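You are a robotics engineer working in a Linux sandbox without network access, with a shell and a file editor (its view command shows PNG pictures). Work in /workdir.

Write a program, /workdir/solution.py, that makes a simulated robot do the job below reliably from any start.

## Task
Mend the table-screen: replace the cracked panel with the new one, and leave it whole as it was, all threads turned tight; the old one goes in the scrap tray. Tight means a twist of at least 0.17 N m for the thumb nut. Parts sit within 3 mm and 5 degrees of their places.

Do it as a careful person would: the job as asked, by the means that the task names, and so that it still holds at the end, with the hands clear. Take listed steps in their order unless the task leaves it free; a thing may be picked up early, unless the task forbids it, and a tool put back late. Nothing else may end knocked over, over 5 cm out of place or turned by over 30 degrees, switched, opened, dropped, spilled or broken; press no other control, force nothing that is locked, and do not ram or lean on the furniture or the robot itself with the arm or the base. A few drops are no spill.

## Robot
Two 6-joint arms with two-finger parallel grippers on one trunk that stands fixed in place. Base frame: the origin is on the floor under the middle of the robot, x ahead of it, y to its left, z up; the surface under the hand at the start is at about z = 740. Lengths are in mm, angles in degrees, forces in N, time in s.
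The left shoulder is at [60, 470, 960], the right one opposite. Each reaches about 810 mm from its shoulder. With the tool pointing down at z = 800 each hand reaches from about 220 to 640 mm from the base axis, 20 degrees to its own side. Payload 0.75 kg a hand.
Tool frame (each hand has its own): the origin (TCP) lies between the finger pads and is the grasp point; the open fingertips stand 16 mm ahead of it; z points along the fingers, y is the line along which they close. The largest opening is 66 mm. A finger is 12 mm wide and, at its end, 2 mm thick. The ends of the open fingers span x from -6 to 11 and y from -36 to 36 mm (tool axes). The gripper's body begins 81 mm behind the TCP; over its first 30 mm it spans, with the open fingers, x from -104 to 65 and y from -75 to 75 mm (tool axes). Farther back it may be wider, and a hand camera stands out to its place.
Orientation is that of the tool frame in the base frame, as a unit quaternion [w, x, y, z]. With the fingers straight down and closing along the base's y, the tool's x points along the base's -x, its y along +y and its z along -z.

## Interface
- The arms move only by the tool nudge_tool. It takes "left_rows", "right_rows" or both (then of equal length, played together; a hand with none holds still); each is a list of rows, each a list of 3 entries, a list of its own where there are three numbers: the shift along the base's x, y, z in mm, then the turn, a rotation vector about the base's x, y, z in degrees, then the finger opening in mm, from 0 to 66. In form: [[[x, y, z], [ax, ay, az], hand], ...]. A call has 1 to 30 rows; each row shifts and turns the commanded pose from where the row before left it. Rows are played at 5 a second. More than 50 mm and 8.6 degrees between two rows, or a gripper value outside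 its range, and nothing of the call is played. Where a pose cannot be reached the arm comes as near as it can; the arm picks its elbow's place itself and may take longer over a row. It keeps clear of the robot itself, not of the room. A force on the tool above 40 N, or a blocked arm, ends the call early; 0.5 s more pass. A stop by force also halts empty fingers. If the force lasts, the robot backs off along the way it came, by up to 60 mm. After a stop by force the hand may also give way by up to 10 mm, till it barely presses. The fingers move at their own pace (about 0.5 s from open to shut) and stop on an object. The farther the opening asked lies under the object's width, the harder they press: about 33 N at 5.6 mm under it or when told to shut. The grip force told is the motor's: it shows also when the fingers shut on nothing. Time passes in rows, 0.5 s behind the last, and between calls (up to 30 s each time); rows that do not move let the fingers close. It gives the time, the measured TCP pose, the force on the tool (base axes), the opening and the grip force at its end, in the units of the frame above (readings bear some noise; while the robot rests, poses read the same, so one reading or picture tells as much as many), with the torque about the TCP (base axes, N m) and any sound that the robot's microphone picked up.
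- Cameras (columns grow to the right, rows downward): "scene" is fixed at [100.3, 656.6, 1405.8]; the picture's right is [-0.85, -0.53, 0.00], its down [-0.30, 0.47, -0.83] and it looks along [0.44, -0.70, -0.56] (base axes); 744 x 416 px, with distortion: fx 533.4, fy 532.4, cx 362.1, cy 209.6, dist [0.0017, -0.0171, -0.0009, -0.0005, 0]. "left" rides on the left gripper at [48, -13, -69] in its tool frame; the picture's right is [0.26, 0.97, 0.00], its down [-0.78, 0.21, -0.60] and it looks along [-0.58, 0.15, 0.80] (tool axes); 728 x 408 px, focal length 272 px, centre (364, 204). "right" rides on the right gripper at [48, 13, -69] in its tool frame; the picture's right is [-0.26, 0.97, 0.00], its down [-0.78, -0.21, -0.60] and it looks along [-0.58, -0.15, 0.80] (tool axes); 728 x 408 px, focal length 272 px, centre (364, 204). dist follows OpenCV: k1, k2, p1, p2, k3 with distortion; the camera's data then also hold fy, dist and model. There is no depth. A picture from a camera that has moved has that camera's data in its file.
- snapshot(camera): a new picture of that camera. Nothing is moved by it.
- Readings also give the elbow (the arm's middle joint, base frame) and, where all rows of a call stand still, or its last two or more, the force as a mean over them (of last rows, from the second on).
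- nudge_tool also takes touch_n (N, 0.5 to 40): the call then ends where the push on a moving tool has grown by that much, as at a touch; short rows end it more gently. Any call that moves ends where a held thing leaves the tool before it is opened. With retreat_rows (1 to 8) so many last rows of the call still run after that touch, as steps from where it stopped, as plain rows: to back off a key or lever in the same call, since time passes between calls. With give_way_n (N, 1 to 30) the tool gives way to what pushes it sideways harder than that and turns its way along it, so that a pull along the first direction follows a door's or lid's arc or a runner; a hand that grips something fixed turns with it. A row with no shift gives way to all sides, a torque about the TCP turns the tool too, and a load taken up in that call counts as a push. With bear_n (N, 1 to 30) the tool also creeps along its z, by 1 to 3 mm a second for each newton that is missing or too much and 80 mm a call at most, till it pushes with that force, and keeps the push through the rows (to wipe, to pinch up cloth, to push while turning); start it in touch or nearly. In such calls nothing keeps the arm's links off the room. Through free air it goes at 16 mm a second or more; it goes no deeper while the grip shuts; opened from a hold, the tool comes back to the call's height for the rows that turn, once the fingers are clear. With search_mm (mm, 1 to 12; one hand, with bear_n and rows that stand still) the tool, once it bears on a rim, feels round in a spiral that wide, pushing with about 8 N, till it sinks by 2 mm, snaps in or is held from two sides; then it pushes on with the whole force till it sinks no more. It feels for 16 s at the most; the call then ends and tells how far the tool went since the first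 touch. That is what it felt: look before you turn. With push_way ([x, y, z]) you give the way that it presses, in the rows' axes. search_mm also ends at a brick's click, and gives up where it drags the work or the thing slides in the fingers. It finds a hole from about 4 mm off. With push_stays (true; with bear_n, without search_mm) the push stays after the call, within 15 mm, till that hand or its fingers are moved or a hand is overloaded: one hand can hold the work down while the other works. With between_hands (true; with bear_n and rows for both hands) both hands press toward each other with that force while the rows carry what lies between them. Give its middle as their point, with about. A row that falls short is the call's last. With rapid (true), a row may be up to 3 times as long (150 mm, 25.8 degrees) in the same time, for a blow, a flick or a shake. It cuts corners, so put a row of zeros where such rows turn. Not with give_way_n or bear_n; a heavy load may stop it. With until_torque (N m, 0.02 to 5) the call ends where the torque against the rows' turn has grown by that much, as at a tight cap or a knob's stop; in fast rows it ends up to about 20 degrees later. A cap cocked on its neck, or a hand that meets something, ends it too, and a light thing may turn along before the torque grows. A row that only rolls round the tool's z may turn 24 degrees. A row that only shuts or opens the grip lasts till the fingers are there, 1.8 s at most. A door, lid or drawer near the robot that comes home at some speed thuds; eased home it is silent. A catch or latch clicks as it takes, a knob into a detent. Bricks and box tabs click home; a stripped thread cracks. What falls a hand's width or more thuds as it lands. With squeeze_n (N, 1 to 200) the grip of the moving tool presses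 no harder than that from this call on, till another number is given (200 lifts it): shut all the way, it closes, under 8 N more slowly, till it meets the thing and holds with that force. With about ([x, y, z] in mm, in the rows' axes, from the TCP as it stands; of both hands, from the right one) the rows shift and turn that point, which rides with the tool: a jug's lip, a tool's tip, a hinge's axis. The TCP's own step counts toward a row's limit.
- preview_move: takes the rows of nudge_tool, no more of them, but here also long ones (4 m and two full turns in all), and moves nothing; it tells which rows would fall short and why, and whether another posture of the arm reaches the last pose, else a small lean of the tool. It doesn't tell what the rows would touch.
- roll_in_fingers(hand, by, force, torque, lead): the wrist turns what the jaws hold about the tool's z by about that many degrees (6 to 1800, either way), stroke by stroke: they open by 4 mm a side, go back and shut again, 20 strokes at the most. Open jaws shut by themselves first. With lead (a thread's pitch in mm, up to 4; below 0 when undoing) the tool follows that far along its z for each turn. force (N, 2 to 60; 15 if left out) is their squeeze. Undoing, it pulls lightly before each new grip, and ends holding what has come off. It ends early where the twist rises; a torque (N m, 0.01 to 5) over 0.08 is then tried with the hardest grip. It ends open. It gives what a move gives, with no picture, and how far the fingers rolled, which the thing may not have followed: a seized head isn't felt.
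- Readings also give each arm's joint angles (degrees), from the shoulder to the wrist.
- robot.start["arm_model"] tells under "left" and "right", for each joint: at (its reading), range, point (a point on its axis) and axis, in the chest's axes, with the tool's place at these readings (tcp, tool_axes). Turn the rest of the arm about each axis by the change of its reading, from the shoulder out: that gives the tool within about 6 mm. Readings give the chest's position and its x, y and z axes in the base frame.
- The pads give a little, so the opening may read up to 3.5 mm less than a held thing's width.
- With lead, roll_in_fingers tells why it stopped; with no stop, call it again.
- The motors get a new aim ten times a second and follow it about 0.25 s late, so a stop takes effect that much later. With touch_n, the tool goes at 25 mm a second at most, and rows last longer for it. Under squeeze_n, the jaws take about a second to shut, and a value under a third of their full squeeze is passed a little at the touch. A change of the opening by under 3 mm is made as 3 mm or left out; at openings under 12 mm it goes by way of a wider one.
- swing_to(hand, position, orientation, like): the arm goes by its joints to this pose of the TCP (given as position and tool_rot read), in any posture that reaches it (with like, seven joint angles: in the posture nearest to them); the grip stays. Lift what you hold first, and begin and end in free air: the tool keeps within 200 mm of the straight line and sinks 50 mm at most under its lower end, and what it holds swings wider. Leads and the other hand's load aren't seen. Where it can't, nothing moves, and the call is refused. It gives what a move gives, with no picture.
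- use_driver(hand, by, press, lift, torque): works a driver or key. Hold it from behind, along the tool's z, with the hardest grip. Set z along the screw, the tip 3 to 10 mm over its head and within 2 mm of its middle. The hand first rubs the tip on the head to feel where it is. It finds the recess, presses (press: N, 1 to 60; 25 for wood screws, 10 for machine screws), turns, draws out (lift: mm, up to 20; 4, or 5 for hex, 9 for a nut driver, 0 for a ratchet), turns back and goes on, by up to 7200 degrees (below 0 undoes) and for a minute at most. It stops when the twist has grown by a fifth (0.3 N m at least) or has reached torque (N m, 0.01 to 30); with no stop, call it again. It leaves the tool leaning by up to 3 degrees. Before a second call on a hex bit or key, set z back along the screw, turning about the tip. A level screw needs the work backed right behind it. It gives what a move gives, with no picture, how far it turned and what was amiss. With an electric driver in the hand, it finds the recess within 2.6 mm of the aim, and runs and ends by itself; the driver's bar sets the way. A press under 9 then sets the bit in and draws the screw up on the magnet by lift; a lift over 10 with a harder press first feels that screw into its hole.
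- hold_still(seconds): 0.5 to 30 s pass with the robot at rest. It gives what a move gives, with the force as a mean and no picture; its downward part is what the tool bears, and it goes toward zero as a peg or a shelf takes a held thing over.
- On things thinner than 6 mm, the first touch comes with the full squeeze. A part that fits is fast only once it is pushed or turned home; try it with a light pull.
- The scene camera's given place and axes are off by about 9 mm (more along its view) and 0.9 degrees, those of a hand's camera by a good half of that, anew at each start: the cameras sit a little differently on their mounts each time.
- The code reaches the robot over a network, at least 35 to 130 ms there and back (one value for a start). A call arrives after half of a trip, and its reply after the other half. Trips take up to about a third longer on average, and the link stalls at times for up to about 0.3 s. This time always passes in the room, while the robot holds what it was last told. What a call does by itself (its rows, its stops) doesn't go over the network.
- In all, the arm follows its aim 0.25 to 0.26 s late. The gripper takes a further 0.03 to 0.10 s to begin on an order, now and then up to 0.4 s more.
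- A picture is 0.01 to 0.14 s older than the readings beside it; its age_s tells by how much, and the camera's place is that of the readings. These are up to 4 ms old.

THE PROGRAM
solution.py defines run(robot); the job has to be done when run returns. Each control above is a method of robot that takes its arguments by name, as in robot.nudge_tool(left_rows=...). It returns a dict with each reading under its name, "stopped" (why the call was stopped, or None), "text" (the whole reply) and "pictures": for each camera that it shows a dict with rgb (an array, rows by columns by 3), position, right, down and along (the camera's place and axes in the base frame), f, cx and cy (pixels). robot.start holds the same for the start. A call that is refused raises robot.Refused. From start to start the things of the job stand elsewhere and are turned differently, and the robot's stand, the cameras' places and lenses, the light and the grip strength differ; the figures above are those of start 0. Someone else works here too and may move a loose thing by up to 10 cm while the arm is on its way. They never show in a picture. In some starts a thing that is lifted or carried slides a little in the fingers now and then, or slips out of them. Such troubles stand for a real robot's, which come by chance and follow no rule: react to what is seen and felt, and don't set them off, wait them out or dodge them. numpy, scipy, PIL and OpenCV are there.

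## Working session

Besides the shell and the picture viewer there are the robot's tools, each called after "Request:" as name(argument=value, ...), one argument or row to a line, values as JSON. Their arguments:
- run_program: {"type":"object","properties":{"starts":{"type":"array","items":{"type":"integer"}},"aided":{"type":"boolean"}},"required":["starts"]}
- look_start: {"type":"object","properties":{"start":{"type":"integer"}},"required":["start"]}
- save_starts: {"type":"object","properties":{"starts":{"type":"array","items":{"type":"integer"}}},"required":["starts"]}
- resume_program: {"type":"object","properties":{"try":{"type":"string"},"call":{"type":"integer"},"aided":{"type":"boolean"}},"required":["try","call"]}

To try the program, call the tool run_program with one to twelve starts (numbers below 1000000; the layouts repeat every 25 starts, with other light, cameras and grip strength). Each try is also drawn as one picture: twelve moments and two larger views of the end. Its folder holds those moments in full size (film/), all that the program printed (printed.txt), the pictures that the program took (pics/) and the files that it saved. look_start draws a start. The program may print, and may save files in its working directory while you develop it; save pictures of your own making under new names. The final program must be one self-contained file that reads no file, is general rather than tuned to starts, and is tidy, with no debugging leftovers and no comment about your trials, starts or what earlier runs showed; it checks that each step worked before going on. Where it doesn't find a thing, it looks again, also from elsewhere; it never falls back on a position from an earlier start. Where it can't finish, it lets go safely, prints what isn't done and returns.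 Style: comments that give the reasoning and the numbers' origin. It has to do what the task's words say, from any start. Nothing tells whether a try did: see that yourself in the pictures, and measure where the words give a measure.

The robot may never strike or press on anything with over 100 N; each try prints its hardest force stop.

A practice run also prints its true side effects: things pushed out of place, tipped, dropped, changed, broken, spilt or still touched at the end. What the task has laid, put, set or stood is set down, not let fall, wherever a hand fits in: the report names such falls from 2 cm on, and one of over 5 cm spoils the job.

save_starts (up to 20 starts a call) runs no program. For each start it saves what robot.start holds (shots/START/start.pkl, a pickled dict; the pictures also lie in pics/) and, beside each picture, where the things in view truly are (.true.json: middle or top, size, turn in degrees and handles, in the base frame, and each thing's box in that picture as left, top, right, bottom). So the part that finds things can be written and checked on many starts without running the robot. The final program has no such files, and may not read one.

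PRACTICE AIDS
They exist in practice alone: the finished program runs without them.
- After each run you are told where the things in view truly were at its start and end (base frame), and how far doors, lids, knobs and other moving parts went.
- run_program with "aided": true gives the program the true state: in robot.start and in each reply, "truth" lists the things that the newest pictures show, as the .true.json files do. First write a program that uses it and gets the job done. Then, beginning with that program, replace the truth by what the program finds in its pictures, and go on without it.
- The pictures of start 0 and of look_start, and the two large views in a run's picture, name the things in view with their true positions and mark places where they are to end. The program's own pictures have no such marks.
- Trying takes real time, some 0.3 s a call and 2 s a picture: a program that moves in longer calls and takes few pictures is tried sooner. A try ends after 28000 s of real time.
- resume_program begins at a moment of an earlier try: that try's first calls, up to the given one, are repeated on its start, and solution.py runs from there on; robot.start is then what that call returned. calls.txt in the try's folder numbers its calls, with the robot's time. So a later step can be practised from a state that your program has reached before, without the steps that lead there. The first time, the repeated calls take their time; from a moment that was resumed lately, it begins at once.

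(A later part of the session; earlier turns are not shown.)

```bash
cd /workdir && cat src/a_base.py src/b_shapes.py src/c_camera.py
```

```text
from contextlib import suppress
from functools import lru_cache
from itertools import product

import cv2
import numpy as np
from scipy.ndimage import map_coordinates
from scipy.spatial.transform import Rotation

# Lengths are in mm and angles in degrees. A pose is a 4 x 4 matrix. A twist is a small change
# of pose: three turns, then three shifts.
RAD = np.pi / 180
UP = np.array([0.0, 0.0, 1.0])
DOWN = np.diag([-1.0, 1.0, -1.0])  # fingers straight down, closing along the base's y
inv = np.linalg.inv
norm = np.linalg.norm


class Trouble(Exception):
    """A step that did not work; the text says what was seen or felt."""


def turn(vector):
    return Rotation.from_rotvec(vector, degrees=True).as_matrix()


def turn_of(matrix):
    return Rotation.from_matrix(matrix).as_rotvec(degrees=True)


def pose(place=(0, 0, 0), axes=None):
    out = np.eye(4)
    out[:3, 3] = place
    if axes is not None:
        out[:3, :3] = axes
    return out


def upright(x, y, z, yaw):
    return pose((x, y, z), turn(UP * yaw))


def yaw_of(frame):
    return np.degrees(np.arctan2(frame[1, 0], frame[0, 0]))


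def tilt_of(frame):
    return np.degrees(np.arccos(min(1.0, abs(frame[2, 2]))))


def shifted(frame, by):
    return pose(by) @ frame


def apply(frame, points):
    return np.asarray(points, float) @ frame[:3, :3].T + frame[:3, 3]


def between(start, end):
    """The twist from one pose to another, in base axes, about the poses' own origin."""
    return np.r_[turn_of(end[:3, :3] @ start[:3, :3].T), end[:3, 3] - start[:3, 3]]


def twisted(frame, twist):
    """The pose after a twist that is given in its own axes."""
    return frame @ pose(twist[3:], turn(twist[:3]))


def carry(frame):
    """The matrix that restates a twist in the frame's own axes as one of its parent frame."""
    out = np.zeros((6, 6))
    out[:3, :3] = out[3:, 3:] = frame[:3, :3]
    out[3:, :3] = np.cross(frame[:3, 3], frame[:3, :3].T).T * RAD
    return out


def wrap(angle, period=360.0):
    return (angle + period / 2) % period - period / 2


# ---------------------------------------------------------------------------------------------
# Shapes. Each thing is a few convex prisms, sized from close pictures of it.
# ---------------------------------------------------------------------------------------------
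NOTHING, GREEN, CREAM, BRASS, BLACK, WOOD, OTHER, STRIPE = range(8)

TABLE = 740.0
TABLE_FRONT = 210.0  # the robot's own stand reaches about this far
STUD_Y = 88.0       # the studs stand this far either side of the screen's middle
BASE_TOP = 20.0     # heights above the table: the foot of the panel,
POST_TOP = 140.0    # the posts' ends, on which the rail lies,
RAIL_TOP = 152.0    # the rail's top, on which the nuts bear,
STUD_TOP = 165.0    # and the tips of the studs
NUT_HIGH = 15.0
PANEL_HALF, PANEL_HIGH = 80.5, 118.0
HOLDER_FLOOR = 8.0  # the new panel stands this high in its holder
TRAY_FLOOR, TRAY_RIM = 4.0, 30.0


class Prism:
    """A convex outline drawn out along one axis, with sample points on its edges and faces."""

    def __init__(self, outline, span, paint, axis=2, trust=1.0):
        outline = np.asarray(outline, float)
        following = np.roll(outline, -1, 0)
        if np.sum(outline[:, 0] * following[:, 1] - outline[:, 1] * following[:, 0]) < 0:
            outline = outline[::-1]
        n = len(outline)
        side = np.roll(outline, -1, 0) - outline
        outward = np.c_[side[:, 1], -side[:, 0]] / norm(side, axis=1)[:, None]
        low, high = sorted(span)
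        self.corners = np.roll(np.r_[np.c_[outline, np.full(n, low)],
                                     np.c_[outline, np.full(n, high)]], axis + 1, 1)
        self.normals = np.roll(np.r_[np.c_[outward, np.zeros(n)], [[0, 0, -1], [0, 0, 1]]],
                               axis + 1, 1)
        self.levels = np.r_[(outward * outline).sum(1), -low, high]
        self.paint, self.trust = paint, trust
        self.middle = self.corners.mean(0)
        self.radius = norm(self.corners - self.middle, axis=1).max()
        # An edge is two corners and the two faces that meet in it; it gets a point every 4 mm.
        i = np.arange(n)
        j = (i + 1) % n
        edges = np.r_[np.c_[i, j, i, np.full(n, n)], np.c_[i + n, j + n, i, np.full(n, n + 1)],
                      np.c_[j, j + n, i, j]]
        points, steps, faces = [], [], []
        for a, b, *pair in edges:
            along = self.corners[b] - self.corners[a]
            count = max(1, round(norm(along) / 4))
            points += [self.corners[a] + along * (k + 0.5) / count for k in range(count)]
            steps += [along / count] * count
            faces += [pair] * count
        self.points, self.steps, self.faces = np.array(points), np.array(steps), np.array(faces)

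    def patches(self, random):
        """Random points on the faces, about one to 150 mm2, and their normals times their areas."""
        n = len(self.corners) // 2
        i = np.arange(n)
        j = (i + 1) % n
        triangles = np.r_[np.c_[i, j, j + n, i], np.c_[i, i + n, j + n, i],
                          np.c_[0 * i, i, j, 0 * i + n], np.c_[0 * i + n, i + n, j + n, 0 * i + n + 1]]
        corners = self.corners[triangles[:, :3]]
        areas = norm(np.cross(corners[:, 1] - corners[:, 0], corners[:, 2] - corners[:, 0]), axis=1) / 2
        count = int(np.clip(areas.sum() / 150, 40, 250))
        pick = np.searchsorted(np.cumsum(areas), (np.arange(count) + 0.5) / count * areas.sum())
        points = np.einsum("nk,nkd->nd", random.dirichlet([1, 1, 1], count), corners[pick])
        return points, self.normals[triangles[pick, 3]] * areas.sum() / count

    def gap(self, points):
        """How far points (in the prism's frame) lie outside; never more than the true gap."""
        return (points @ self.normals.T - self.levels).max(-1)


def box(x, y, z, paint, trust=1.0):
    return Prism([(x[0], y[0]), (x[1], y[0]), (x[1], y[1]), (x[0], y[1])], z, paint, 2, trust)


def disc(y, radius, z, paint, trust=1.0, sides=32):
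    angle = np.arange(sides) * 2 * np.pi / sides
    return Prism(np.c_[radius * np.cos(angle), y + radius * np.sin(angle)], z, paint, 2, trust)


def stand_shape():
    # The base's edges are rounded and its long sides are beaded, so its outline counts less.
    parts = [box((-40.1, 40.1), (-108.9, 108.9), (3, 17), GREEN, 0.4),
             box((-37, 37), (-106, 106), (0, BASE_TOP), GREEN, 0),
             box((-42, 42), (-105, 105), (7, 13), OTHER, 0)]
    height = (BASE_TOP, POST_TOP)
    for side in (1, -1):
        cheek = (side * 73.3, side * 81.5)
        parts += [box((-10.7, 10.7), (side * 81.5, side * 97.7), height, GREEN),
                  box((-10.7, -3.6), cheek, height, GREEN), box((3.6, 10.7), cheek, height, GREEN),
                  disc(side * STUD_Y, 3, (POST_TOP, STUD_TOP), OTHER, 0, 8)]
    return parts


def rail_shape():
    angle = np.linspace(0, np.pi, 17)
    crest = np.c_[48 * np.cos(angle), 12 + 16.8 * np.sin(angle)]
    return [box((-11.8, 11.8), (-103.8, 103.8), (0.1, 11.9), GREEN),
            Prism(crest, (-5.2, 5.2), GREEN, 0, 0.4)]


def nut_shape():
    # The twelve-sided head, 25 mm over its corners, is taken as round; a collar lies under it.
    return [disc(0, 12.2, (4.5, NUT_HIGH), BRASS), disc(0, 7.9, (0, 4.5), BRASS, 0.5, 16)]


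def panel_shape():
    return [box((-3, 3), (-PANEL_HALF, PANEL_HALF), (0, PANEL_HIGH), CREAM)]


# Seen from right above, a panel's face may look like the table or like the panel's top; only the
# top's other edge is sure to show.
PANEL_FROM_ABOVE = [box((-3, 3), (-PANEL_HALF, PANEL_HALF), (PANEL_HIGH - 0.2, PANEL_HIGH), STRIPE),
                    box((-2.9, 2.9), (0.1 - PANEL_HALF, PANEL_HALF - 0.1), (0, PANEL_HIGH - 0.2), OTHER, 0)]


def holder_shape():
    """The slotted holder, in the frame of the panel that stands in it."""
    return [box((-35, 35), (-50, 50), (-HOLDER_FLOOR, 0), WOOD, 0),
            box((-20, 20), (-50, 50), (0, 30 - HOLDER_FLOOR), WOOD, 0)]


def tray_shape():
    """220 x 170 mm, long side along x, with rounded corners."""
    outline = [(sx * x, sy * y) for sx, sy, order in ((1, 1, 1), (-1, 1, -1), (-1, -1, 1), (1, -1, -1))
               for x, y in ((110, 74), (107, 82), (99, 85))[::order]]
    walls = [box((-98, 98), (side * 81, side * 84.5), (1, TRAY_RIM - 0.5), BLACK, 0) for side in (1, -1)]
    walls += [box((side * 106, side * 109.5), (-73, 73), (1, TRAY_RIM - 0.5), BLACK, 0) for side in (1, -1)]
    return [Prism(outline, (0, TRAY_RIM), BLACK, 2, 0.3)] + walls


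def leaflet_shape():
    """The room that is left to the leaflet, which leans back behind the screen (screen's frame)."""
    return [Prism([(0, 52), (280, 200), (280, 260), (0, 260)], (-150, 330), NOTHING, 1, 0)]


PLATFORM = box((0, 160), (-400, 400), (780, 880), OTHER, 0)  # the front of what bears the arms


@lru_cache
def gripper_shape(opening):
    """The fingers, the camera, the body and the wrist of a gripper, in its tool frame."""
    parts = [box((-104, 65), (-75, 75), (-111, -81), OTHER, 0),
             box((-104, 80), (-80, 80), (-150, -111), OTHER, 0),
             box((-50, 50), (-50, 50), (-240, -150), OTHER, 0),
             box((30, 75), (-40, 40), (-81, -58), OTHER, 0)]
    for side in (1, -1):
        inner = side * opening / 2
        parts += [Prism([(16, -2), (16, 9), (0, 12), (0, -8)], (inner, inner + side * 9), OTHER, 1, 0),
                  Prism([(0, -8), (0, 12), (-27, 18), (-27, -17)], (inner, inner + side * 21), OTHER, 1, 0),
                  Prism([(-27, -17), (-27, 18), (-42, 24), (-81, 24), (-81, -35)],
                        (inner + side * 3, inner + side * 45), OTHER, 1, 0)]
    return parts


# ---------------------------------------------------------------------------------------------
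# Pictures
# ---------------------------------------------------------------------------------------------
# The three straight edges that a finger shows to its own hand's camera (outer, inner and tip),
# in tool axes for the finger on the +y side of a shut gripper. They were triangulated from
# pictures at several openings. Behind them: which side of each edge is the finger.
FINGER_EDGES = np.array([[[8.56, 2.21, 15], [16.71, 19.36, -25]],
                         [[-1.15, -0.14, 15], [-23.32, 6.07, -45]],
                         [[7.5, -0.04, 15.34], [-1.0, -0.21, 14.96]]])
FINGER_SIDES = np.array([1, -1, -1])
FINGER_HULLS = [np.array([[8.6, 2.2, 15.3], [8.6, 0, 15.3], [-1.2, -0.2, 15.3], [-1.2, 2.2, 15.3],
                          [-27, 7, -55], [17.5, 21, -29], [17.5, 4.5, -29], [-27, 33, -55]]),
                np.array([[17.5, 21, -29], [17.5, 4.5, -29], [-27, 7, -55], [24, 6, -42],
                          [24, 27, -42], [24, 6, -58], [24, 45, -52], [-27, 45, -62],
                          [-27, 7, -75], [10, 7, -70]])]
TIP = 15.5  # the fingertips' way ahead of the TCP


def finger(points, side, opening):
    return (points + [0, opening / 2, 0]) * [1, side, 1]


def sample(image, pixels):
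    return map_coordinates(image, [pixels[..., 1], pixels[..., 0]], order=1, mode="nearest")


def ramp(value, zero, one):
    return np.clip((value - zero) / (one - zero), 0, 1)


class Camera:
    """A hand's camera: its lens, and its mount (its pose in the tool frame)."""

    def __init__(self, picture, tool):
        axes = Rotation.from_matrix(np.c_[picture["right"], picture["down"], picture["along"]])
        self.told = inv(tool) @ pose(picture["position"], axes.as_matrix())
        self.mount = self.told
        self.f = picture["f"]
        self.centre = np.array([picture["cx"], picture["cy"]]) - 0.5
        self.size = np.array(picture["rgb"].shape[1::-1])
        self.table = self.table_colour(picture["rgb"], tool)

    def table_colour(self, rgb, tool):
        """The colour in which this camera shows the wooden table, from a picture of its middle."""
        x, y = np.mgrid[290:430:5.0, -150:300:5.0].reshape(2, -1)
        pixels = self.pixel(apply(inv(tool @ self.mount), np.c_[x, y, np.full_like(x, TABLE)]))
        column, row = np.int32(pixels[((pixels > 0) & (pixels < self.size - 1)).all(1)]).T
        colours = (cv2.GaussianBlur(rgb.astype(np.float32), (0, 0), 2) + 6)[row, column]
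        # Wood is 1.1 to 1.3 times as red as green, and 1.6 to 2.1 times as red as blue.
        return np.median(colours[(colours[:, :1] > colours[:, 1:] * [1.03, 1.4]).all(1)], 0)

    def pixel(self, points):
        return points[..., :2] / np.maximum(points[..., 2:], 1.0) * self.f + self.centre

    def ray(self, pixels):
        return np.c_[(pixels - self.centre) / self.f, np.ones(len(pixels))]

    def slope(self, points, normals):
        """How far a point's image moves along the normal for a twist in the camera's frame."""
        depth = points[:, 2:]
        pull = self.f / depth * np.c_[normals, -(normals * points[:, :2]).sum(1) / depth[:, 0]]
        return np.c_[np.cross(points, pull) * RAD, pull]

    def finger_mask(self, opening):
        mask = np.zeros(self.size[::-1], np.uint8)
        for side in (1, -1):
            for hull in FINGER_HULLS:
                points = apply(inv(self.mount), finger(hull, side, opening))
                points[:, 2] = np.maximum(points[:, 2], 6)
                cv2.fillConvexPoly(mask, cv2.convexHull(np.int32(self.pixel(points))), 1)
        return cv2.dilate(mask, cv2.getStructuringElement(cv2.MORPH_ELLIPSE, (9, 9)))

    def _finger_points(self, mount, opening):
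        """Points on the fingers' edges (camera frame), with the image normals that point out."""
        points, normals = [], []
        for side in (1, -1):
            for edge, inside, count in zip(FINGER_EDGES, FINGER_SIDES, (30, 30, 8)):
                a, b = apply(inv(mount), finger(edge, side, opening))
                along = self.pixel(b) - self.pixel(a)
                points.append(a + (b - a) * np.linspace(0.06, 0.9, count)[:, None])
                normals.append(np.tile(along[::-1] * [1, -1] * inside * side / norm(along), (count, 1)))
        return np.concatenate(points), np.concatenate(normals)

    def calibrate(self, shots):
        """Find the true mount from pictures (rgb, opening) of the hand's own open fingers."""
        greys = [(cv2.GaussianBlur(rgb.astype(np.float32).mean(2), (0, 0), 0.6), opening)
                 for rgb, opening in shots]
        # The mount is off by some 5 mm, most along the view: first try all shifts to 3 times that.
        across = np.arange(-11, 11.1, 1.0)
        shifts = np.stack(np.meshgrid(across, across, np.arange(-18, 18.1, 2)), -1).reshape(-1, 3)
        score = 0
        for grey, opening in greys:
            points, normals = (part[::3] for part in self._finger_points(self.told, opening))
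            dark = np.minimum(cv2.GaussianBlur(grey, (0, 0), 1), 110)
            at = self.pixel(points - shifts[:, None])
            score = score + (sample(dark, at + 3 * normals) - sample(dark, at - 3 * normals)).sum(1)
        off = np.r_[0, 0, 0, shifts[score.argmax()]]
        prior = np.diag(1 / np.array([0.35, 0.35, 0.35, 4, 4, 6]) ** 2)
        for reach in (6, 4, 3, 2, 2, 2):
            hessian, gradient, misses = prior.copy(), prior @ off, []
            for grey, opening in greys:
                points, normals = self._finger_points(twisted(self.told, off), opening)
                steps = np.arange(-reach - 2, reach + 2.1, 0.25)
                profile = sample(grey, self.pixel(points)[:, None] + steps[:, None] * normals[:, None])
                rise = np.gradient(profile, axis=1) * 4
                peak = rise[:, 8:-8].argmax(1) + 8
                rows, window = np.arange(len(points))[:, None], peak[:, None] + np.arange(-5, 6)
                top = rise[rows, window]
                weight = np.maximum(top - 0.4 * top[:, 5:6], 0) + 1e-9
                miss = (weight * steps[window]).sum(1) / weight.sum(1)
                good = (top[:, 5] > 8) & (profile[rows[:, 0], peak - 8] < 95)
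                slope = self.slope(points, normals)
                trust = good / (0.4 ** 2 + (2 * miss / reach) ** 2 * 0.64)
                hessian += slope.T @ (slope * trust[:, None])
                gradient += slope.T @ (trust * miss)
                misses.append(np.where(good, np.abs(miss), 9))
            off = off - np.linalg.solve(hessian, gradient)
        self.mount = twisted(self.told, off)
        return np.mean(np.concatenate(misses) < 0.6)


class Shot:
    """One picture, with how much each pixel looks like each paint (0 to 1)."""

    def __init__(self, camera, rgb, opening):
        self.camera = camera
        self.rgb = rgb.astype(np.float32)
        self.mask = camera.finger_mask(opening)
        soft = cv2.GaussianBlur(self.rgb, (0, 0), 0.8) + 6
        # Colours are taken against the table's, as a = log green/red and b = log green/blue. So
        # measured, (a, b) is (0.34, 0) for the green paint, (-0.04, 0.35) for brass, (0.17, -0.35)
        # for paper and the black tray, (0.1, -0.08) for a panel in the shade, (0.15, -0.22) for
        # one in the light, and (-0.25, -0.3) for its petals.
        red, light, blue = np.moveaxis(np.log(soft / camera.table), 2, 0)
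        a, b = light - red, light - blue
        plain = ramp(a - 0.1 * np.maximum(light, 0), 0.025, 0.06) * ramp(b, 0.13, 0.05)
        petal = ramp(a + b, -0.14, -0.2) * ramp(a, -0.38, -0.32)
        cream = (np.maximum(plain, petal) * ramp(a, 0.28, 0.21) * ramp(b - a / 3, -0.35, -0.31)
                 * ramp(light, -1.25, -0.95))
        # The panel's top edge is often overexposed to white. So is paper, but that is wide.
        white = np.float32(ramp(soft.min(2), 185, 215))
        white -= 0.45 * cv2.morphologyEx(white, cv2.MORPH_OPEN, np.ones((21, 21), np.uint8))
        # Where the lamp is mirrored in a nut, its top is bright yellow or white: a bright patch
        # that borders on brass is brass too.
        brass = np.float32(ramp(a + b, 0.09, 0.19) * ramp(a, 0.24, 0.17))
        bright = np.float32(ramp((soft / soft.max((0, 1)))[..., :2].min(2), 0.8, 0.88))
        glare = cv2.dilate(cv2.erode(brass, np.ones((3, 3), np.uint8)), np.ones((9, 9), np.uint8))
        for _ in range(45):
            glare = np.minimum(cv2.dilate(glare, np.ones((3, 3), np.uint8)), bright)
        # A panel's top, up to 30 px wide, has 1.5 times the blue of the table or the holder beside it.
        stripe = cv2.morphologyEx(np.float32(blue), cv2.MORPH_TOPHAT, np.ones((35, 35), np.uint8))
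        self.paint = {
            STRIPE: ramp(stripe, 0.15, 0.4) * ramp(blue, 0.0, 0.25),
            GREEN: ramp(a, 0.21, 0.29) * ramp(b, -0.24, -0.15),
            CREAM: np.maximum(cream, white),
            BRASS: np.maximum(brass, glare),
            BLACK: (ramp(np.hypot(a - 0.16, b + 0.33) - 0.15 * ramp(light, -0.7, -1.1), 0.22, 0.12)
                    * ramp(light, -0.05, -0.3)),
            WOOD: ramp(np.abs(a + 0.02), 0.14, 0.09) * ramp(np.abs(b), 0.24, 0.18)}

    def free(self, pixels, border=4):
        """Which pixels lie in the picture and aren't behind the hand's own fingers."""
        inside = ((pixels > border) & (pixels < self.camera.size - 1 - border)).all(-1)
        at = np.int32(np.where(inside[..., None], pixels + 0.5, 0))
        return inside & (self.mask[at[..., 1], at[..., 0]] == 0)

    def find_edges(self, outline, reach):
        """For each outline point, the way (pixels, outward) to its paint's edge, and if found."""
        steps = np.arange(-reach - 2.5, reach + 2.6, 0.5)
        line = outline.pixels[:, None] + steps[:, None] * outline.normals[:, None]
        along = outline.normals[:, None, ::-1] * [-1, 1]
        colour = sum(np.stack([sample(self.rgb[..., c], line + k * along) for c in range(3)], -1)
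                     for k in (-1, 0, 1)) / 3
        like = np.zeros(line.shape[:2])
        for paint in np.unique(outline.paint):
            these = outline.paint == paint
            like[these] = sample(self.paint[paint], line[these])
        # The paint says which edge is meant; the colour's half-way point says where it lies.
        drop = (like[:, :-10] + like[:, 2:-8] - like[:, 8:-2] - like[:, 10:]) / 2 * outline.sign[:, None]
        # Paper behind a panel, or the shadow of a nut, passes for its paint: there any edge may do.
        pale = np.isin(outline.paint, (CREAM, BRASS))[:, None]
        drop = np.maximum(drop, 0.4 * pale * (np.minimum(like[:, :-10], like[:, 2:-8]) > 0.3))
        change = norm(colour[:, 2:] - colour[:, :-2], axis=2)[:, 4:-4]
        steps = steps[5:-5]
        best = (np.clip(drop, 0, 1) ** 2 * np.sqrt(change) * np.exp(-(steps / reach) ** 2 / 4)).argmax(1)
        rows = np.arange(len(best))
        window = colour[rows[:, None], best[:, None] + np.arange(11)]
        contrast = window[:, -2:].mean(1) - window[:, :2].mean(1)
        rise = np.diff((window * contrast[:, None]).sum(2), axis=1)
        weight = np.maximum(rise - 0.35 * rise.max(1, keepdims=True), 0) + 1e-9
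        way = steps[best] + (weight * (np.arange(10) - 4.5) / 2).sum(1) / weight.sum(1)
        return way, (drop[rows, best] > 0.35) & (norm(contrast, axis=1) > 12)


def first_hit(solids, rays):
    """Depth and index of the first solid (prism, pose in the camera's frame) on each ray."""
    depth, index = np.full(len(rays), np.inf), np.full(len(rays), -1)
    for k, (prism, frame) in enumerate(solids):
        normals = prism.normals @ frame[:3, :3].T
        facing = rays @ normals.T
        facing[np.abs(facing) < 1e-9] = 1e-9
        cut = (prism.levels + normals @ frame[:3, 3]) / facing
        enter = np.where(facing < 0, cut, 0).max(1)
        hit = (enter > 0) & (enter < np.where(facing > 0, cut, np.inf).min(1)) & (enter < depth)
        depth[hit], index[hit] = enter[hit], k
    return depth, index


class Outline:
    """The points of some solids' outlines at which a change of paint ought to be seen."""

    def __init__(self, shot, solids, wanted):
        camera, rows = shot.camera, [np.zeros((0, 7))]
        for k in wanted:
            prism, frame = solids[k]
            front = prism.levels + prism.normals @ frame[:3, :3].T @ frame[:3, 3] < 0
            rim = front[prism.faces[:, 0]] != front[prism.faces[:, 1]]
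            points, steps = apply(frame, prism.points[rim]), prism.steps[rim] @ frame[:3, :3].T
            plane = np.cross(points, steps)
            plane *= -np.sign(plane @ apply(frame, prism.middle))[:, None]
            length = norm(camera.pixel(points + steps) - camera.pixel(points), axis=1)
            rows.append(np.c_[points, plane[:, :2] / (norm(plane[:, :2], axis=1)[:, None] + 1e-9),
                              prism.trust * np.minimum(1, length / 5), np.full(len(points), k)])
        rows = np.concatenate(rows)
        rows = rows[(rows[:, 2] > 20) & (rows[:, 5] > 0.03) & shot.free(camera.pixel(rows[:, :3]))]
        pixels, normals, solid = camera.pixel(rows[:, :3]), rows[:, 3:5], rows[:, 6].astype(int)
        paints = np.array([prism.paint for prism, _ in solids] + [NOTHING])
        (_, inner), (_, edge), (beyond, outer), (_, farther) = (
            first_hit(solids, camera.ray(pixels + way * normals)) for way in (-3, -0.3, 0.5, 3))
        own, other = paints[solid], paints[outer]
        keep = ((edge == solid) & (paints[inner] == own) & (other != own) & (other != OTHER)
                & (paints[farther] == other) & (beyond > rows[:, 2] - 2.5))
        self.points, self.pixels, self.normals = rows[keep, :3], pixels[keep], normals[keep]
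        self.weight, self.solid = rows[keep, 5], solid[keep]
        # Green is the surest paint, so an edge against green is sought as the start of green.
        self.paint = np.where(other == GREEN, GREEN, own)[keep]
        self.sign = np.where(other == GREEN, -1, 1)[keep]
```

```bash
cd /workdir && cat dev/ll.sh dev/showfit.py dev/zoom.py dev/ed.py dev/lib.py dev/calls.py; sed -n '/STEP fetch rail/,$p' runs/035_start12/log.txt | cut -c1-190 | head -70; ls runs/035_start12/L02[6-9]*.jpg runs/035_start12/L03*.jpg | xargs -n1 basename | tr '\n' ' '
```

```text
#!/bin/bash
# ll.sh start [n]: tail of newest log, without routine lines
cd /workdir; d=$(ls -d runs/*_start$1 | tail -1); echo $d; grep -v "^  File\|^    \|CHECKP" $d/log.txt | cut -c1-170 | grep -v "stroke [1-5]\|fit . \(0.[89]\|1.0\)" | tail -${2:-40}
exec(open('/workdir/dev/lib.py').read())
# usage: showfit.py paint zoom files...
paint=globals()[sys.argv[1]]; rows=[]
DEV['verbose']=False; DEV['dump']=False; os.chdir('/tmp')
for f in sys.argv[2:]:
    sc,arm,shot,things=loadfit(f if f[0]=='/' else '/workdir/'+f)
    sh=_fit(sc,arm,shot,things); print(f,'%.2f'%sc.share,{AB.get(t.name,t.name):(round(v,2),round(sc.seen[t])) for t,v in sc.shares.items()})
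    rows.append(np.hstack([overlay(sc,arm,shot,things,f[-30:])[...,::-1],cv2.cvtColor(np.uint8(255*shot.paint[paint]),cv2.COLOR_GRAY2BGR)]))
cv2.imwrite('/tmp/g.png',np.vstack(rows))
exec(open('/workdir/dev/lib.py').read())
# zoom.py z_local half scale files... : crop round the stand-frame point (0,0,z)
DEV['verbose']=False; DEV['dump']=False
z,half,k=float(sys.argv[1]),int(sys.argv[2]),int(sys.argv[3]); rows=[]
for f in sys.argv[4:]:
    sc,arm,shot,things=loadfit(f); _fit(sc,arm,shot,things); row=[]
    o,own=sc.outline(arm,shot,things); way,found=shot.find_edges(o,2)
    for y in (80,-80):
        c=np.int32(arm.camera.pixel(apply(inv(arm.world()@arm.camera.mount)@sc.things[0].world(),[0,y,z])))
        M=np.array([[k,0,(half-c[0])*k],[0,k,(half-c[1])*k]],float); im=cv2.warpAffine(np.uint8(shot.rgb),M,(2*half*k,2*half*k),flags=cv2.INTER_CUBIC)
        for p,w,fd in zip(o.pixels,way,found): cv2.circle(im,tuple(np.int32((p@M[:,:2].T+M[:,2]))),2,(0,0,255) if fd and abs(w)<1.2 else (255,0,0),-1)
        row.append(im)
    full=cv2.resize(overlay(sc,arm,shot,things,f[-22:]),None,fx=2*half*k/408,fy=2*half*k/408)
    rows.append(np.hstack([full]+row)[...,::-1])
cv2.imwrite('/tmp/g.png',np.vstack(rows))
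def sub(p,old,new,cnt=1):
    s=open(p).read(); assert s.count(old)>=1,(p,old[:60]); assert cnt==0 or s.count(old)==cnt,(p,old[:60],s.count(old)); open(p,'w').write(s.replace(old,new))
def span(p,a,b,new):
    s=open(p).read(); i=s.index(a); j=s.index(b,i) if b else len(s); open(p,'w').write(s[:i]+new+s[j:])
B,C,A,S,W,J=['/workdir/src/%s.py'%n for n in('b_shapes','c_camera','d_arm','e_scene','f_work','g_job')]
import sys,glob,pickle,types
exec(''.join(open(f).read() for f in sorted(glob.glob('/workdir/src/*.py')))+open('/workdir/dev/harness.py').read(),globals())
class Fake:
    def __init__(s,n): s.start=pickle.load(open(f'/workdir/shots/{n}/start.pkl','rb')); s.Refused=Exception
def loadfit(path):
    class U(pickle.Unpickler):
        def find_class(s,m,n): return globals()[n] if n in globals() and not m.startswith(('numpy','scipy','builtins')) else super().find_class(m,n)
    sc,ai,ti,png=U(open(path,'rb')).load(); arm=sc.arms[ai]; DEV['rec']=sc.robot
    if not hasattr(arm.camera,'table'): arm.camera.table=ref_of(int(path.split('start')[1].split('/')[0]),arm.name)
    [setattr(t,'shape',holder_shape()) for t in sc.things if t.name=='holder']
    return sc,arm,Shot(arm.camera,cv2.imdecode(png,1),arm.width),[sc.things[k] for k in ti]

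@lru_cache
def ref_of(n,name): return Arm(Fake(n),name).camera.table
import pickle,sys,glob
C,_=pickle.load(open(glob.glob(f'/workdir/runs/{sys.argv[1]}*/calls.pkl')[0] if '/' not in sys.argv[1] else sys.argv[1]+'/calls.pkl','rb'))
lo,hi=int(sys.argv[2]),int(sys.argv[3])
for n,name,k,r,t in C:
    if lo<=n<=hi:
        if name=='snapshot': print(n,'snap',k['camera']); continue
        a='left' if 'left_rows' in k or k.get('hand')=='left' else 'right'
        print(n,a[0],{x[:5]:((len(y),y[-1][2]) if 'rows' in x else y) for x,y in k.items()},r[a+'_position'],r[a+'_joint angles'],r[a+'_grip_width'],r[a+'_wrist_force'],str(t)[:90])
[267 626s] STEP fetch rail    
[270 639s]   fit r 1.00 rail:1.00/81 s1.2 rail(271.1,-28.1,739.8|-0.0 -0.0 0.1)
[273 648s]   fit r 0.60 rail:0.60/83 s4.1 rail(262.5,-27.5,739.6|-0.0 0.0 -0.4)
[276 656s] CHECKPOINT 276
[276 656s] STEP set_in right
[280 664s]   fit l 0.81 rail:0.57/64 screen:0.91/79 new:0.95/46 s6.9 rail(36.6,1.6,25.9|127.1 119.6 8.8) screen(423.8,-39.6,739.6|-0.1 -0.5 -0.5)
[282 671s]   fit l 0.76 rail:0.46/38 screen:0.90/54 new:1.00/14 s3.1 rail(37.0,2.4,26.0|126.4 119.8 8.5) screen(424.4,-38.2,739.9|-0.0 -0.5 -0.3)
[285 677s]   fit l 0.92 rail:0.74/43 screen:0.98/74 new:1.00/33 s4.5 rail(38.6,2.0,27.7|124.7 118.5 10.6) screen(424.3,-38.2,740.2|-0.1 -0.4 -0.1)
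[285 677s] seen [-2.52 -0.21 -0.25 -2.01  1.21 34.91] [31.36 38.45]
[288 681s]   fit l 0.91 rail:0.73/42 screen:0.98/74 new:0.97/33 s1.3 rail(39.1,2.0,27.8|124.0 118.4 10.4) screen(424.2,-38.3,740.3|-0.1 -0.4 -0.1)
[288 681s] seen [-0.38 -0.48 -0.4  -0.2   1.1  29.3 ] [28.77 29.84]
[292 687s]   fit l 0.87 rail:0.64/40 screen:0.96/72 new:0.97/33 s3.0 rail(39.8,2.1,27.0|124.5 118.8 6.6) screen(424.2,-38.3,740.3|-0.1 -0.4 -0.1)
[292 687s] seen [ 2.34 -1.8  -0.18  1.17  0.82 22.43] [25.72 19.15]
[295 692s]   fit l 0.89 rail:0.62/42 screen:0.99/75 new:0.99/33 s0.9 rail(39.8,2.0,27.1|124.6 119.0 8.2) screen(424.2,-38.3,740.3|-0.1 -0.4 -0.1)
[295 692s] seen [-0.41  0.85 -0.01  0.83  0.79 31.57] [31.   32.15]
[301 700s]   fit l 0.86 rail:0.52/39 screen:0.98/72 new:0.98/33 s2.5 rail(40.5,2.1,26.5|125.1 119.5 5.2) screen(424.1,-38.3,740.2|-0.1 -0.4 -0.1)
[301 700s] seen [ 2.09 -1.08  0.03  0.36  0.94 22.32] [25.26 19.39]
[304 704s]   fit l 0.92 rail:0.75/42 screen:0.98/75 new:0.99/33 s0.7 rail(40.8,2.0,26.6|125.3 119.4 5.9) screen(424.1,-38.4,740.0|-0.1 -0.4 -0.1)
[304 704s] seen [-0.43  0.53  0.38  0.33 -0.27 30.15] [29.56 30.75]
[308 710s]   fit l 0.89 rail:0.65/40 screen:0.99/71 new:0.97/33 s2.9 rail(41.8,2.1,25.9|125.1 120.1 3.0) screen(424.1,-38.3,739.8|-0.1 -0.4 -0.1)
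[308 710s] seen [ 1.79 -1.16 -0.67  2.1   1.42 22.59] [25.11 20.07]
[311 714s]   fit l 0.91 rail:0.72/40 screen:0.98/73 new:0.97/33 s1.1 rail(42.1,1.9,25.6|125.6 119.8 1.8) screen(424.1,-38.5,739.7|-0.1 -0.4 -0.1)
[311 714s] seen [ 0.44 -0.49  0.46 -2.6   0.2  29.64] [30.26 29.02]
[316 721s]   fit l 0.86 rail:0.53/40 screen:0.99/71 new:0.98/33 s3.2 rail(43.2,1.9,24.7|125.4 120.4 -1.4) screen(424.0,-38.4,739.5|-0.1 -0.3 -0.1)
[316 721s] seen [ 1.99 -1.37 -0.58 -0.31  1.8  23.35] [26.15 20.55]
[318 724s]   fit l 0.93 rail:0.77/44 screen:0.99/74 new:0.99/33 s2.4 rail(44.9,1.8,24.9|124.3 120.6 0.7) screen(424.0,-38.5,739.5|-0.1 -0.3 -0.1)
[318 724s] seen [-1.66  0.63 -0.52  2.2   2.   28.57] [26.24 30.91]
[322 730s]   fit l 0.95 rail:0.84/43 screen:0.99/73 new:0.99/33 s4.6 rail(47.6,1.8,24.9|122.2 121.2 -0.0) screen(423.8,-38.5,739.3|-0.1 -0.3 -0.1)
[322 730s] seen [-0.27 -1.33 -1.4   4.33  4.14 23.06] [22.71 23.41]
[324 733s]   fit l 0.94 rail:0.84/40 screen:0.98/73 new:0.98/33 s1.4 rail(48.5,1.5,24.6|121.7 121.4 -0.5) screen(423.9,-38.6,739.2|-0.1 -0.3 -0.1)
[324 733s] seen [ 0.07 -0.32 -0.18 -3.01  1.16 29.69] [29.79 29.6 ]
[328 739s]   fit l 0.93 rail:0.78/41 screen:0.98/72 new:0.99/33 s2.2 rail(49.5,1.4,24.9|120.5 121.6 0.9) screen(423.9,-38.6,739.1|-0.1 -0.3 -0.1)
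[328 739s] seen [-1.05 -0.04 -0.85 -1.08  2.34 24.02] [22.55 25.5 ]
[328 739s] TROUBLE the rail doesn't go in
[328 739s] CHECKPOINT 328t
[331 742s] CHECKPOINT 331
[331 742s] STEP look_over
[333 747s]   fit l 0.96 screen:0.99/53 new:0.93/52 s1.1 screen(423.6,-37.3,739.4|0.0 -0.3 0.2)
[333 747s] CHECKPOINT 333
[333 747s] STEP set_in right
[337 758s]   fit l 0.97 rail:0.91/63 screen:0.99/85 new:1.00/44 s2.9 rail(54.2,1.2,24.6|122.1 124.4 4.2) screen(423.3,-36.2,739.5|0.1 -0.4 0.6)
[339 766s]   fit l 0.89 rail:0.78/49 screen:0.94/79 new:0.95/37 s3.4 rail(53.9,-0.3,23.2|124.7 123.7 4.9) screen(424.8,-35.7,739.7|0.1 -0.4 0.2)
[340 766s]   fit l 0.89 rail:0.78/49 screen:0.94/79 new:0.95/36 s1.3 rail(53.7,-0.5,23.2|124.7 123.7 5.0) screen(424.6,-35.8,739.7|0.1 -0.4 0.2)
[340 766s] seen [ 0.18  5.11  0.15 -3.52  4.46 27.03] [27.29 26.78]
[342 769s]   fit l 0.92 rail:0.82/51 screen:0.98/80 new:0.96/37 s1.7 rail(53.2,-0.8,23.5|124.9 123.9 6.0) screen(424.5,-35.8,739.5|0.0 -0.4 0.2)
[342 769s] seen [-0.11  0.49 -0.03 -0.57 -0.65 29.35] [29.19 29.51]
[346 775s]   fit l 0.96 rail:0.95/48 screen:0.96/75 new:0.97/36 s2.2 rail(54.1,-0.8,23.5|124.2 123.5 4.7) screen(424.3,-35.2,739.2|0.0 -0.4 0.2)
[346 775s] seen [-0.1  -0.98 -0.19  0.62 -0.07 19.81] [19.67 19.95]
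[349 780s]   fit l 0.68 rail:0.28/42 screen:0.95/74 new:0.57/30 s3.2 rail(54.5,-0.7,23.3|124.4 123.6 -0.3) screen(424.1,-35.0,739.2|0.0 -0.3 0.2)
[349 780s] seen [ 2.37 -2.26  0.1   0.65 -0.14 15.66] [18.99 12.33]
[351 782s]   fit l 0.69 rail:0.31/43 screen:0.89/74 new:0.73/31 s3.6 rail(54.2,-0.6,22.6|125.5 122.7 -5.4) screen(423.9,-34.6,739.0|0.0 -0.4 0.3)
[351 782s] seen [ 2.78 -2.38  0.67  1.23 -1.4  15.91] [19.79 12.03]
[353 785s]   fit l 0.87 rail:0.75/42 screen:0.93/59 new:1.00/13 s3.3 rail(54.5,-0.3,21.6|125.8 124.3 -2.2) screen(424.0,-34.7,739.0|0.0 -0.3 0.3)
[353 785s] seen [-0.57  2.33 -0.09  1.87 -0.89  0.4 ] [-0.41  1.2 ]
[357 790s]   fit l 0.92 screen:1.00/58 rail:0.80/48 new:1.00/13 s1.1 screen(424.0,-34.8,738.9|0.0 -0.3 0.2)
[357 790s] free [ 0.22  0.04 -0.01  0.25  0.31 -0.36]
[357 790s] EST screen(424.0,-34.8,738.9|0.0 -0.3 0.2) nutL(319.3,27.1,740.1|-0.0 -0.0 179.8) nutR(318.8,-118.2,740.1|-0.0 0.0 179.8) tray(397.3,-294.7,740.2|-0.0 -0.0 -1.7)
L0261_07r.jpg L0263_08r.jpg L0267_09r.jpg L0270_10r.jpg L0273_11r.jpg L0280_12l.jpg L0282_13l.jpg L0285_14l.jpg L0288_15l.jpg L0292_16l.jpg L0295_17l.jpg L0301_18l.jpg L0304_19l.jpg L0308_20l.jpg L0311_21l.jpg L0316_22l.jpg L0318_23l.jpg L0322_24l.jpg L0324_25l.jpg L0328_26l.jpg L0333_27l.jpg L0337_28l.jpg L0339_29l.jpg L0340_30l.jpg L0342_31l.jpg L0346_32l.jpg L0349_33l.jpg L0351_34l.jpg L0353_35l.jpg L0357_36l.jpg 
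```

```bash
cd /workdir && python3 - <<'E'
import cv2,numpy as np
d='runs/035_start12/'
fs=['L0270_10r','L0273_11r','L0280_12l','L0282_13l','L0292_16l','L0349_33l']
ims=[cv2.imread(d+f+'.jpg') for f in fs]
cv2.imwrite('/tmp/g.png',np.vstack([np.hstack(ims[i:i+2]) for i in (0,2,4)]))
E
python3 dev/calls.py runs/035_start12 268 283
```

```text
268 l {'left_': (18, 44.0)} [234.3, 335.0, 1079.2] [37.5, -25.3, 0.0, 111.1, 0.3, 95.5, 41.8] 44.0 [1.2, -0.7, -0.4] []
269 r {'right': (25, 66.0)} [147.6, -13.6, 943.2] [89.0, 20.9, 0.0, 87.2, -25.1, 70.7, 80.1] 66.0 [0.3, 0.3, -0.4] []
270 snap right
271 r {'right': (1, 44.0)} [147.6, -13.6, 943.3] [89.0, 20.9, 0.0, 87.2, -25.0, 70.7, 80.1] 44.0 [0.0, 0.0, -1.7] []
272 r {'right': (27, 44.0)} [266.9, -39.0, 816.3] [63.0, 29.8, 0.0, 96.7, 4.7, 43.3, 148.3] 44.0 [-0.8, -0.2, 0.0] []
273 snap right
274 r {'right': (13, 44.0)} [255.0, -27.3, 755.3] [64.9, 38.1, 0.0, 95.6, 5.6, 36.3, 148.9] 44.0 [-0.1, 0.9, -1.0] []
275 r {'right': (1, 0.0), 'squee': 200} [255.0, -27.3, 755.4] [64.8, 38.1, 0.0, 95.7, 5.7, 36.3, 148.7] 22.9 [0.3, 2.4, 0.0] []
276 r {'right': (13, 0.0)} [254.9, -27.3, 798.6] [64.9, 32.9, 0.0, 95.1, 4.9, 42.2, 149.7] 22.9 [0.5, -0.1, -2.2] []
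277 r {'right': (10, 0.0)} [385.7, -38.0, 931.8] [51.2, 33.6, 0.0, 65.6, 5.0, 72.5, 139.1] 22.9 [-1.3, -1.0, -2.0] []
278 l {'left_': (1, 66.0)} [234.6, 335.1, 1079.1] [37.4, -25.3, 0.0, 111.1, 0.4, 95.4, 41.7] 66.0 [0.6, 0.0, 0.4] []
279 l {'left_': (14, 66.0)} [274.3, 79.5, 989.7] [73.6, 1.7, 0.0, 111.6, -43.2, 44.3, 58.2] 66.0 [-1.2, 1.2, -2.8] []
280 snap left
281 l {'left_': (19, 66.0)} [334.7, 140.0, 994.7] [45.8, -6.6, 0.0, 120.4, 21.6, 26.9, -41.3] 66.0 [0.6, -1.9, -0.1] []
282 snap left
283 r {'right': (10, 0.0)} [382.9, -71.5, 934.1] [49.9, 27.9, 0.0, 74.8, 3.1, 69.5, 141.5] 22.9 [0.1, 0.1, -2.4] []
```

View /tmp/g.png

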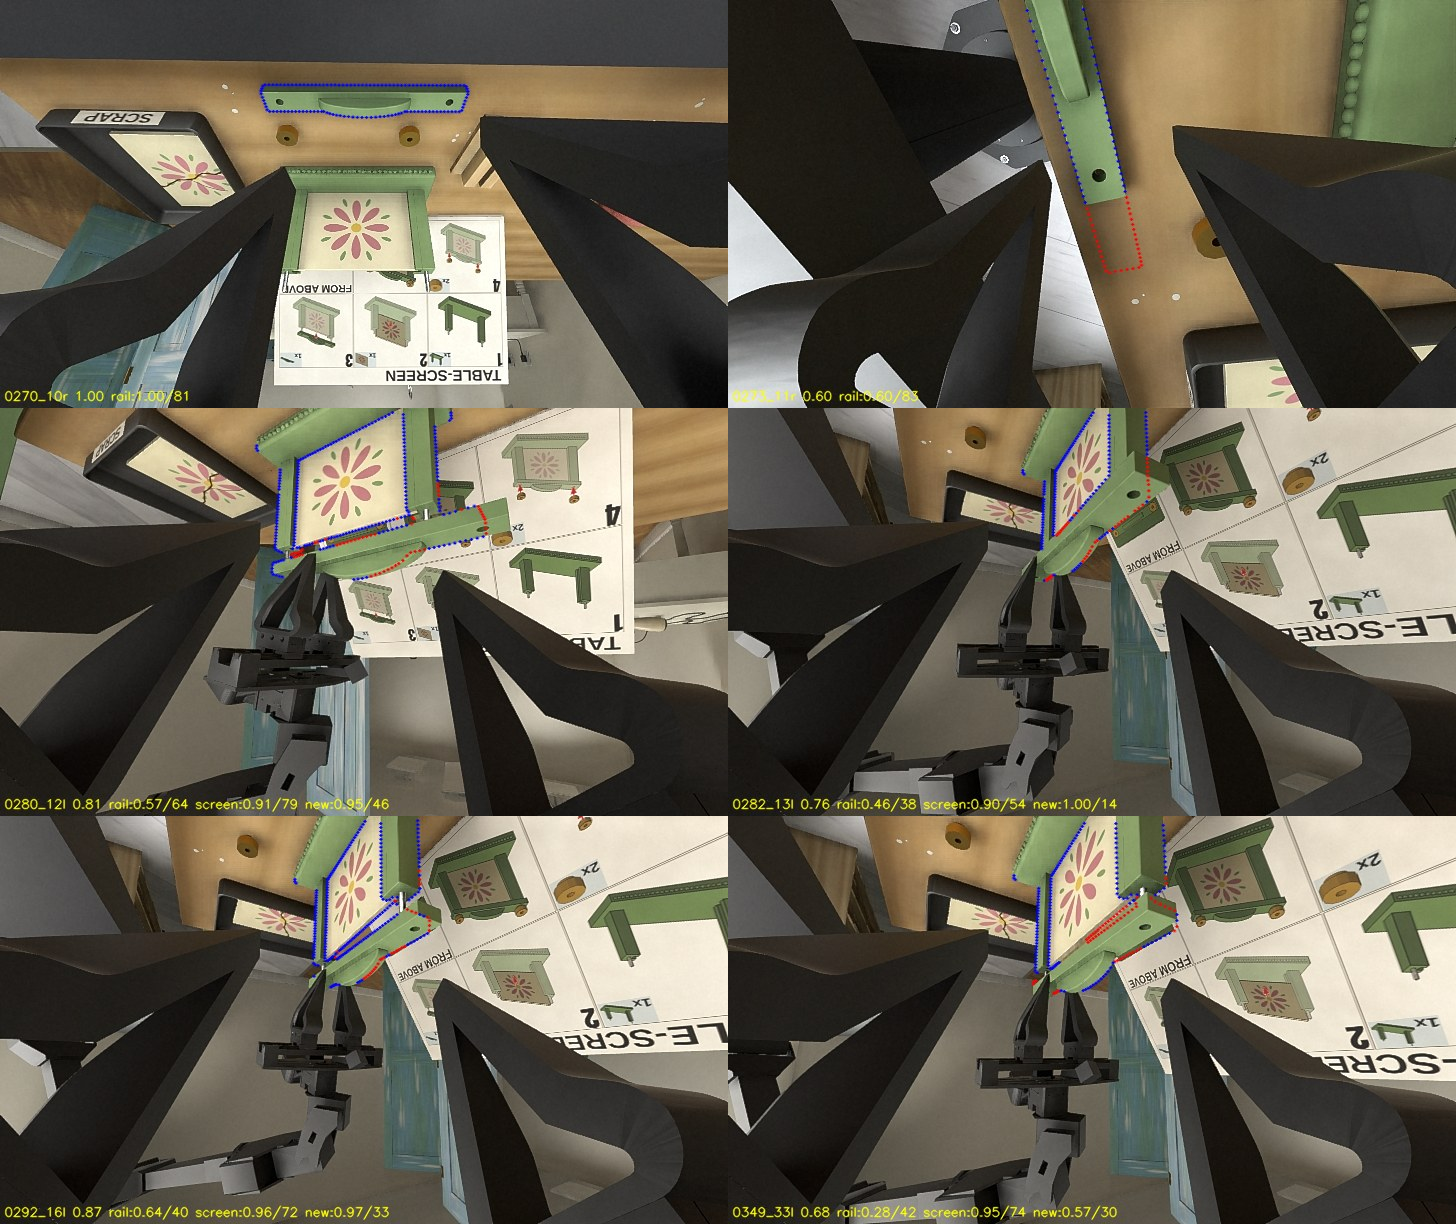

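```bash
cd /workdir && cat dev/refit.py; for d in runs/03[345]*; do echo $d $(ls $d/L*.pkl 2>/dev/null | wc -l); done; du -sh runs; df -h /workdir | tail -1
```

```text
import sys
exec(open('/workdir/dev/lib.py').read())
DEV['verbose']=False; DEV['dump']=False
res={}
for d in sys.argv[2:]:
  for f in sorted(glob.glob(d+'/L*.pkl')):
    sc,arm,shot,things=loadfit(f); ok=_fit(sc,arm,shot,things)
    res[f]=(ok,sc.share,{AB.get(t.name,t.name):(round(float(v),2),round(sc.seen[t])) for t,v in sc.shares.items() if sc.seen[t]>0},[t.world() for t in things],sc.surprise)
pickle.dump(res,open(sys.argv[1],'wb'))
print(len(res),'mean',np.mean([r[1] for r in res.values()]),'fails',sum(not r[0] for r in res.values()))
for n in ('screen','rail','nutL','nutR','old','new','tray'):
    v=[r[2][n][0] for r in res.values() if n in r[2] and r[2][n][1]>8]; print(n,len(v),np.percentile(v,[2,10,50]))
for f,r in res.items():
    if r[1]<0.66: print(f[5:],r[0],'%.2f'%r[1],r[2])
runs/033_start1 43
runs/033_start11 37
runs/033_start15 46
runs/033_start2 39
runs/033_start3 73
runs/033_start5 98
runs/034_start1 61
runs/034_start12 101
runs/034_start15 59
runs/034_start18 109
runs/034_start3 65
runs/035_start12 36
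2.9G	runs
/dev/vda        252G  4.9G   77G   6% /
```

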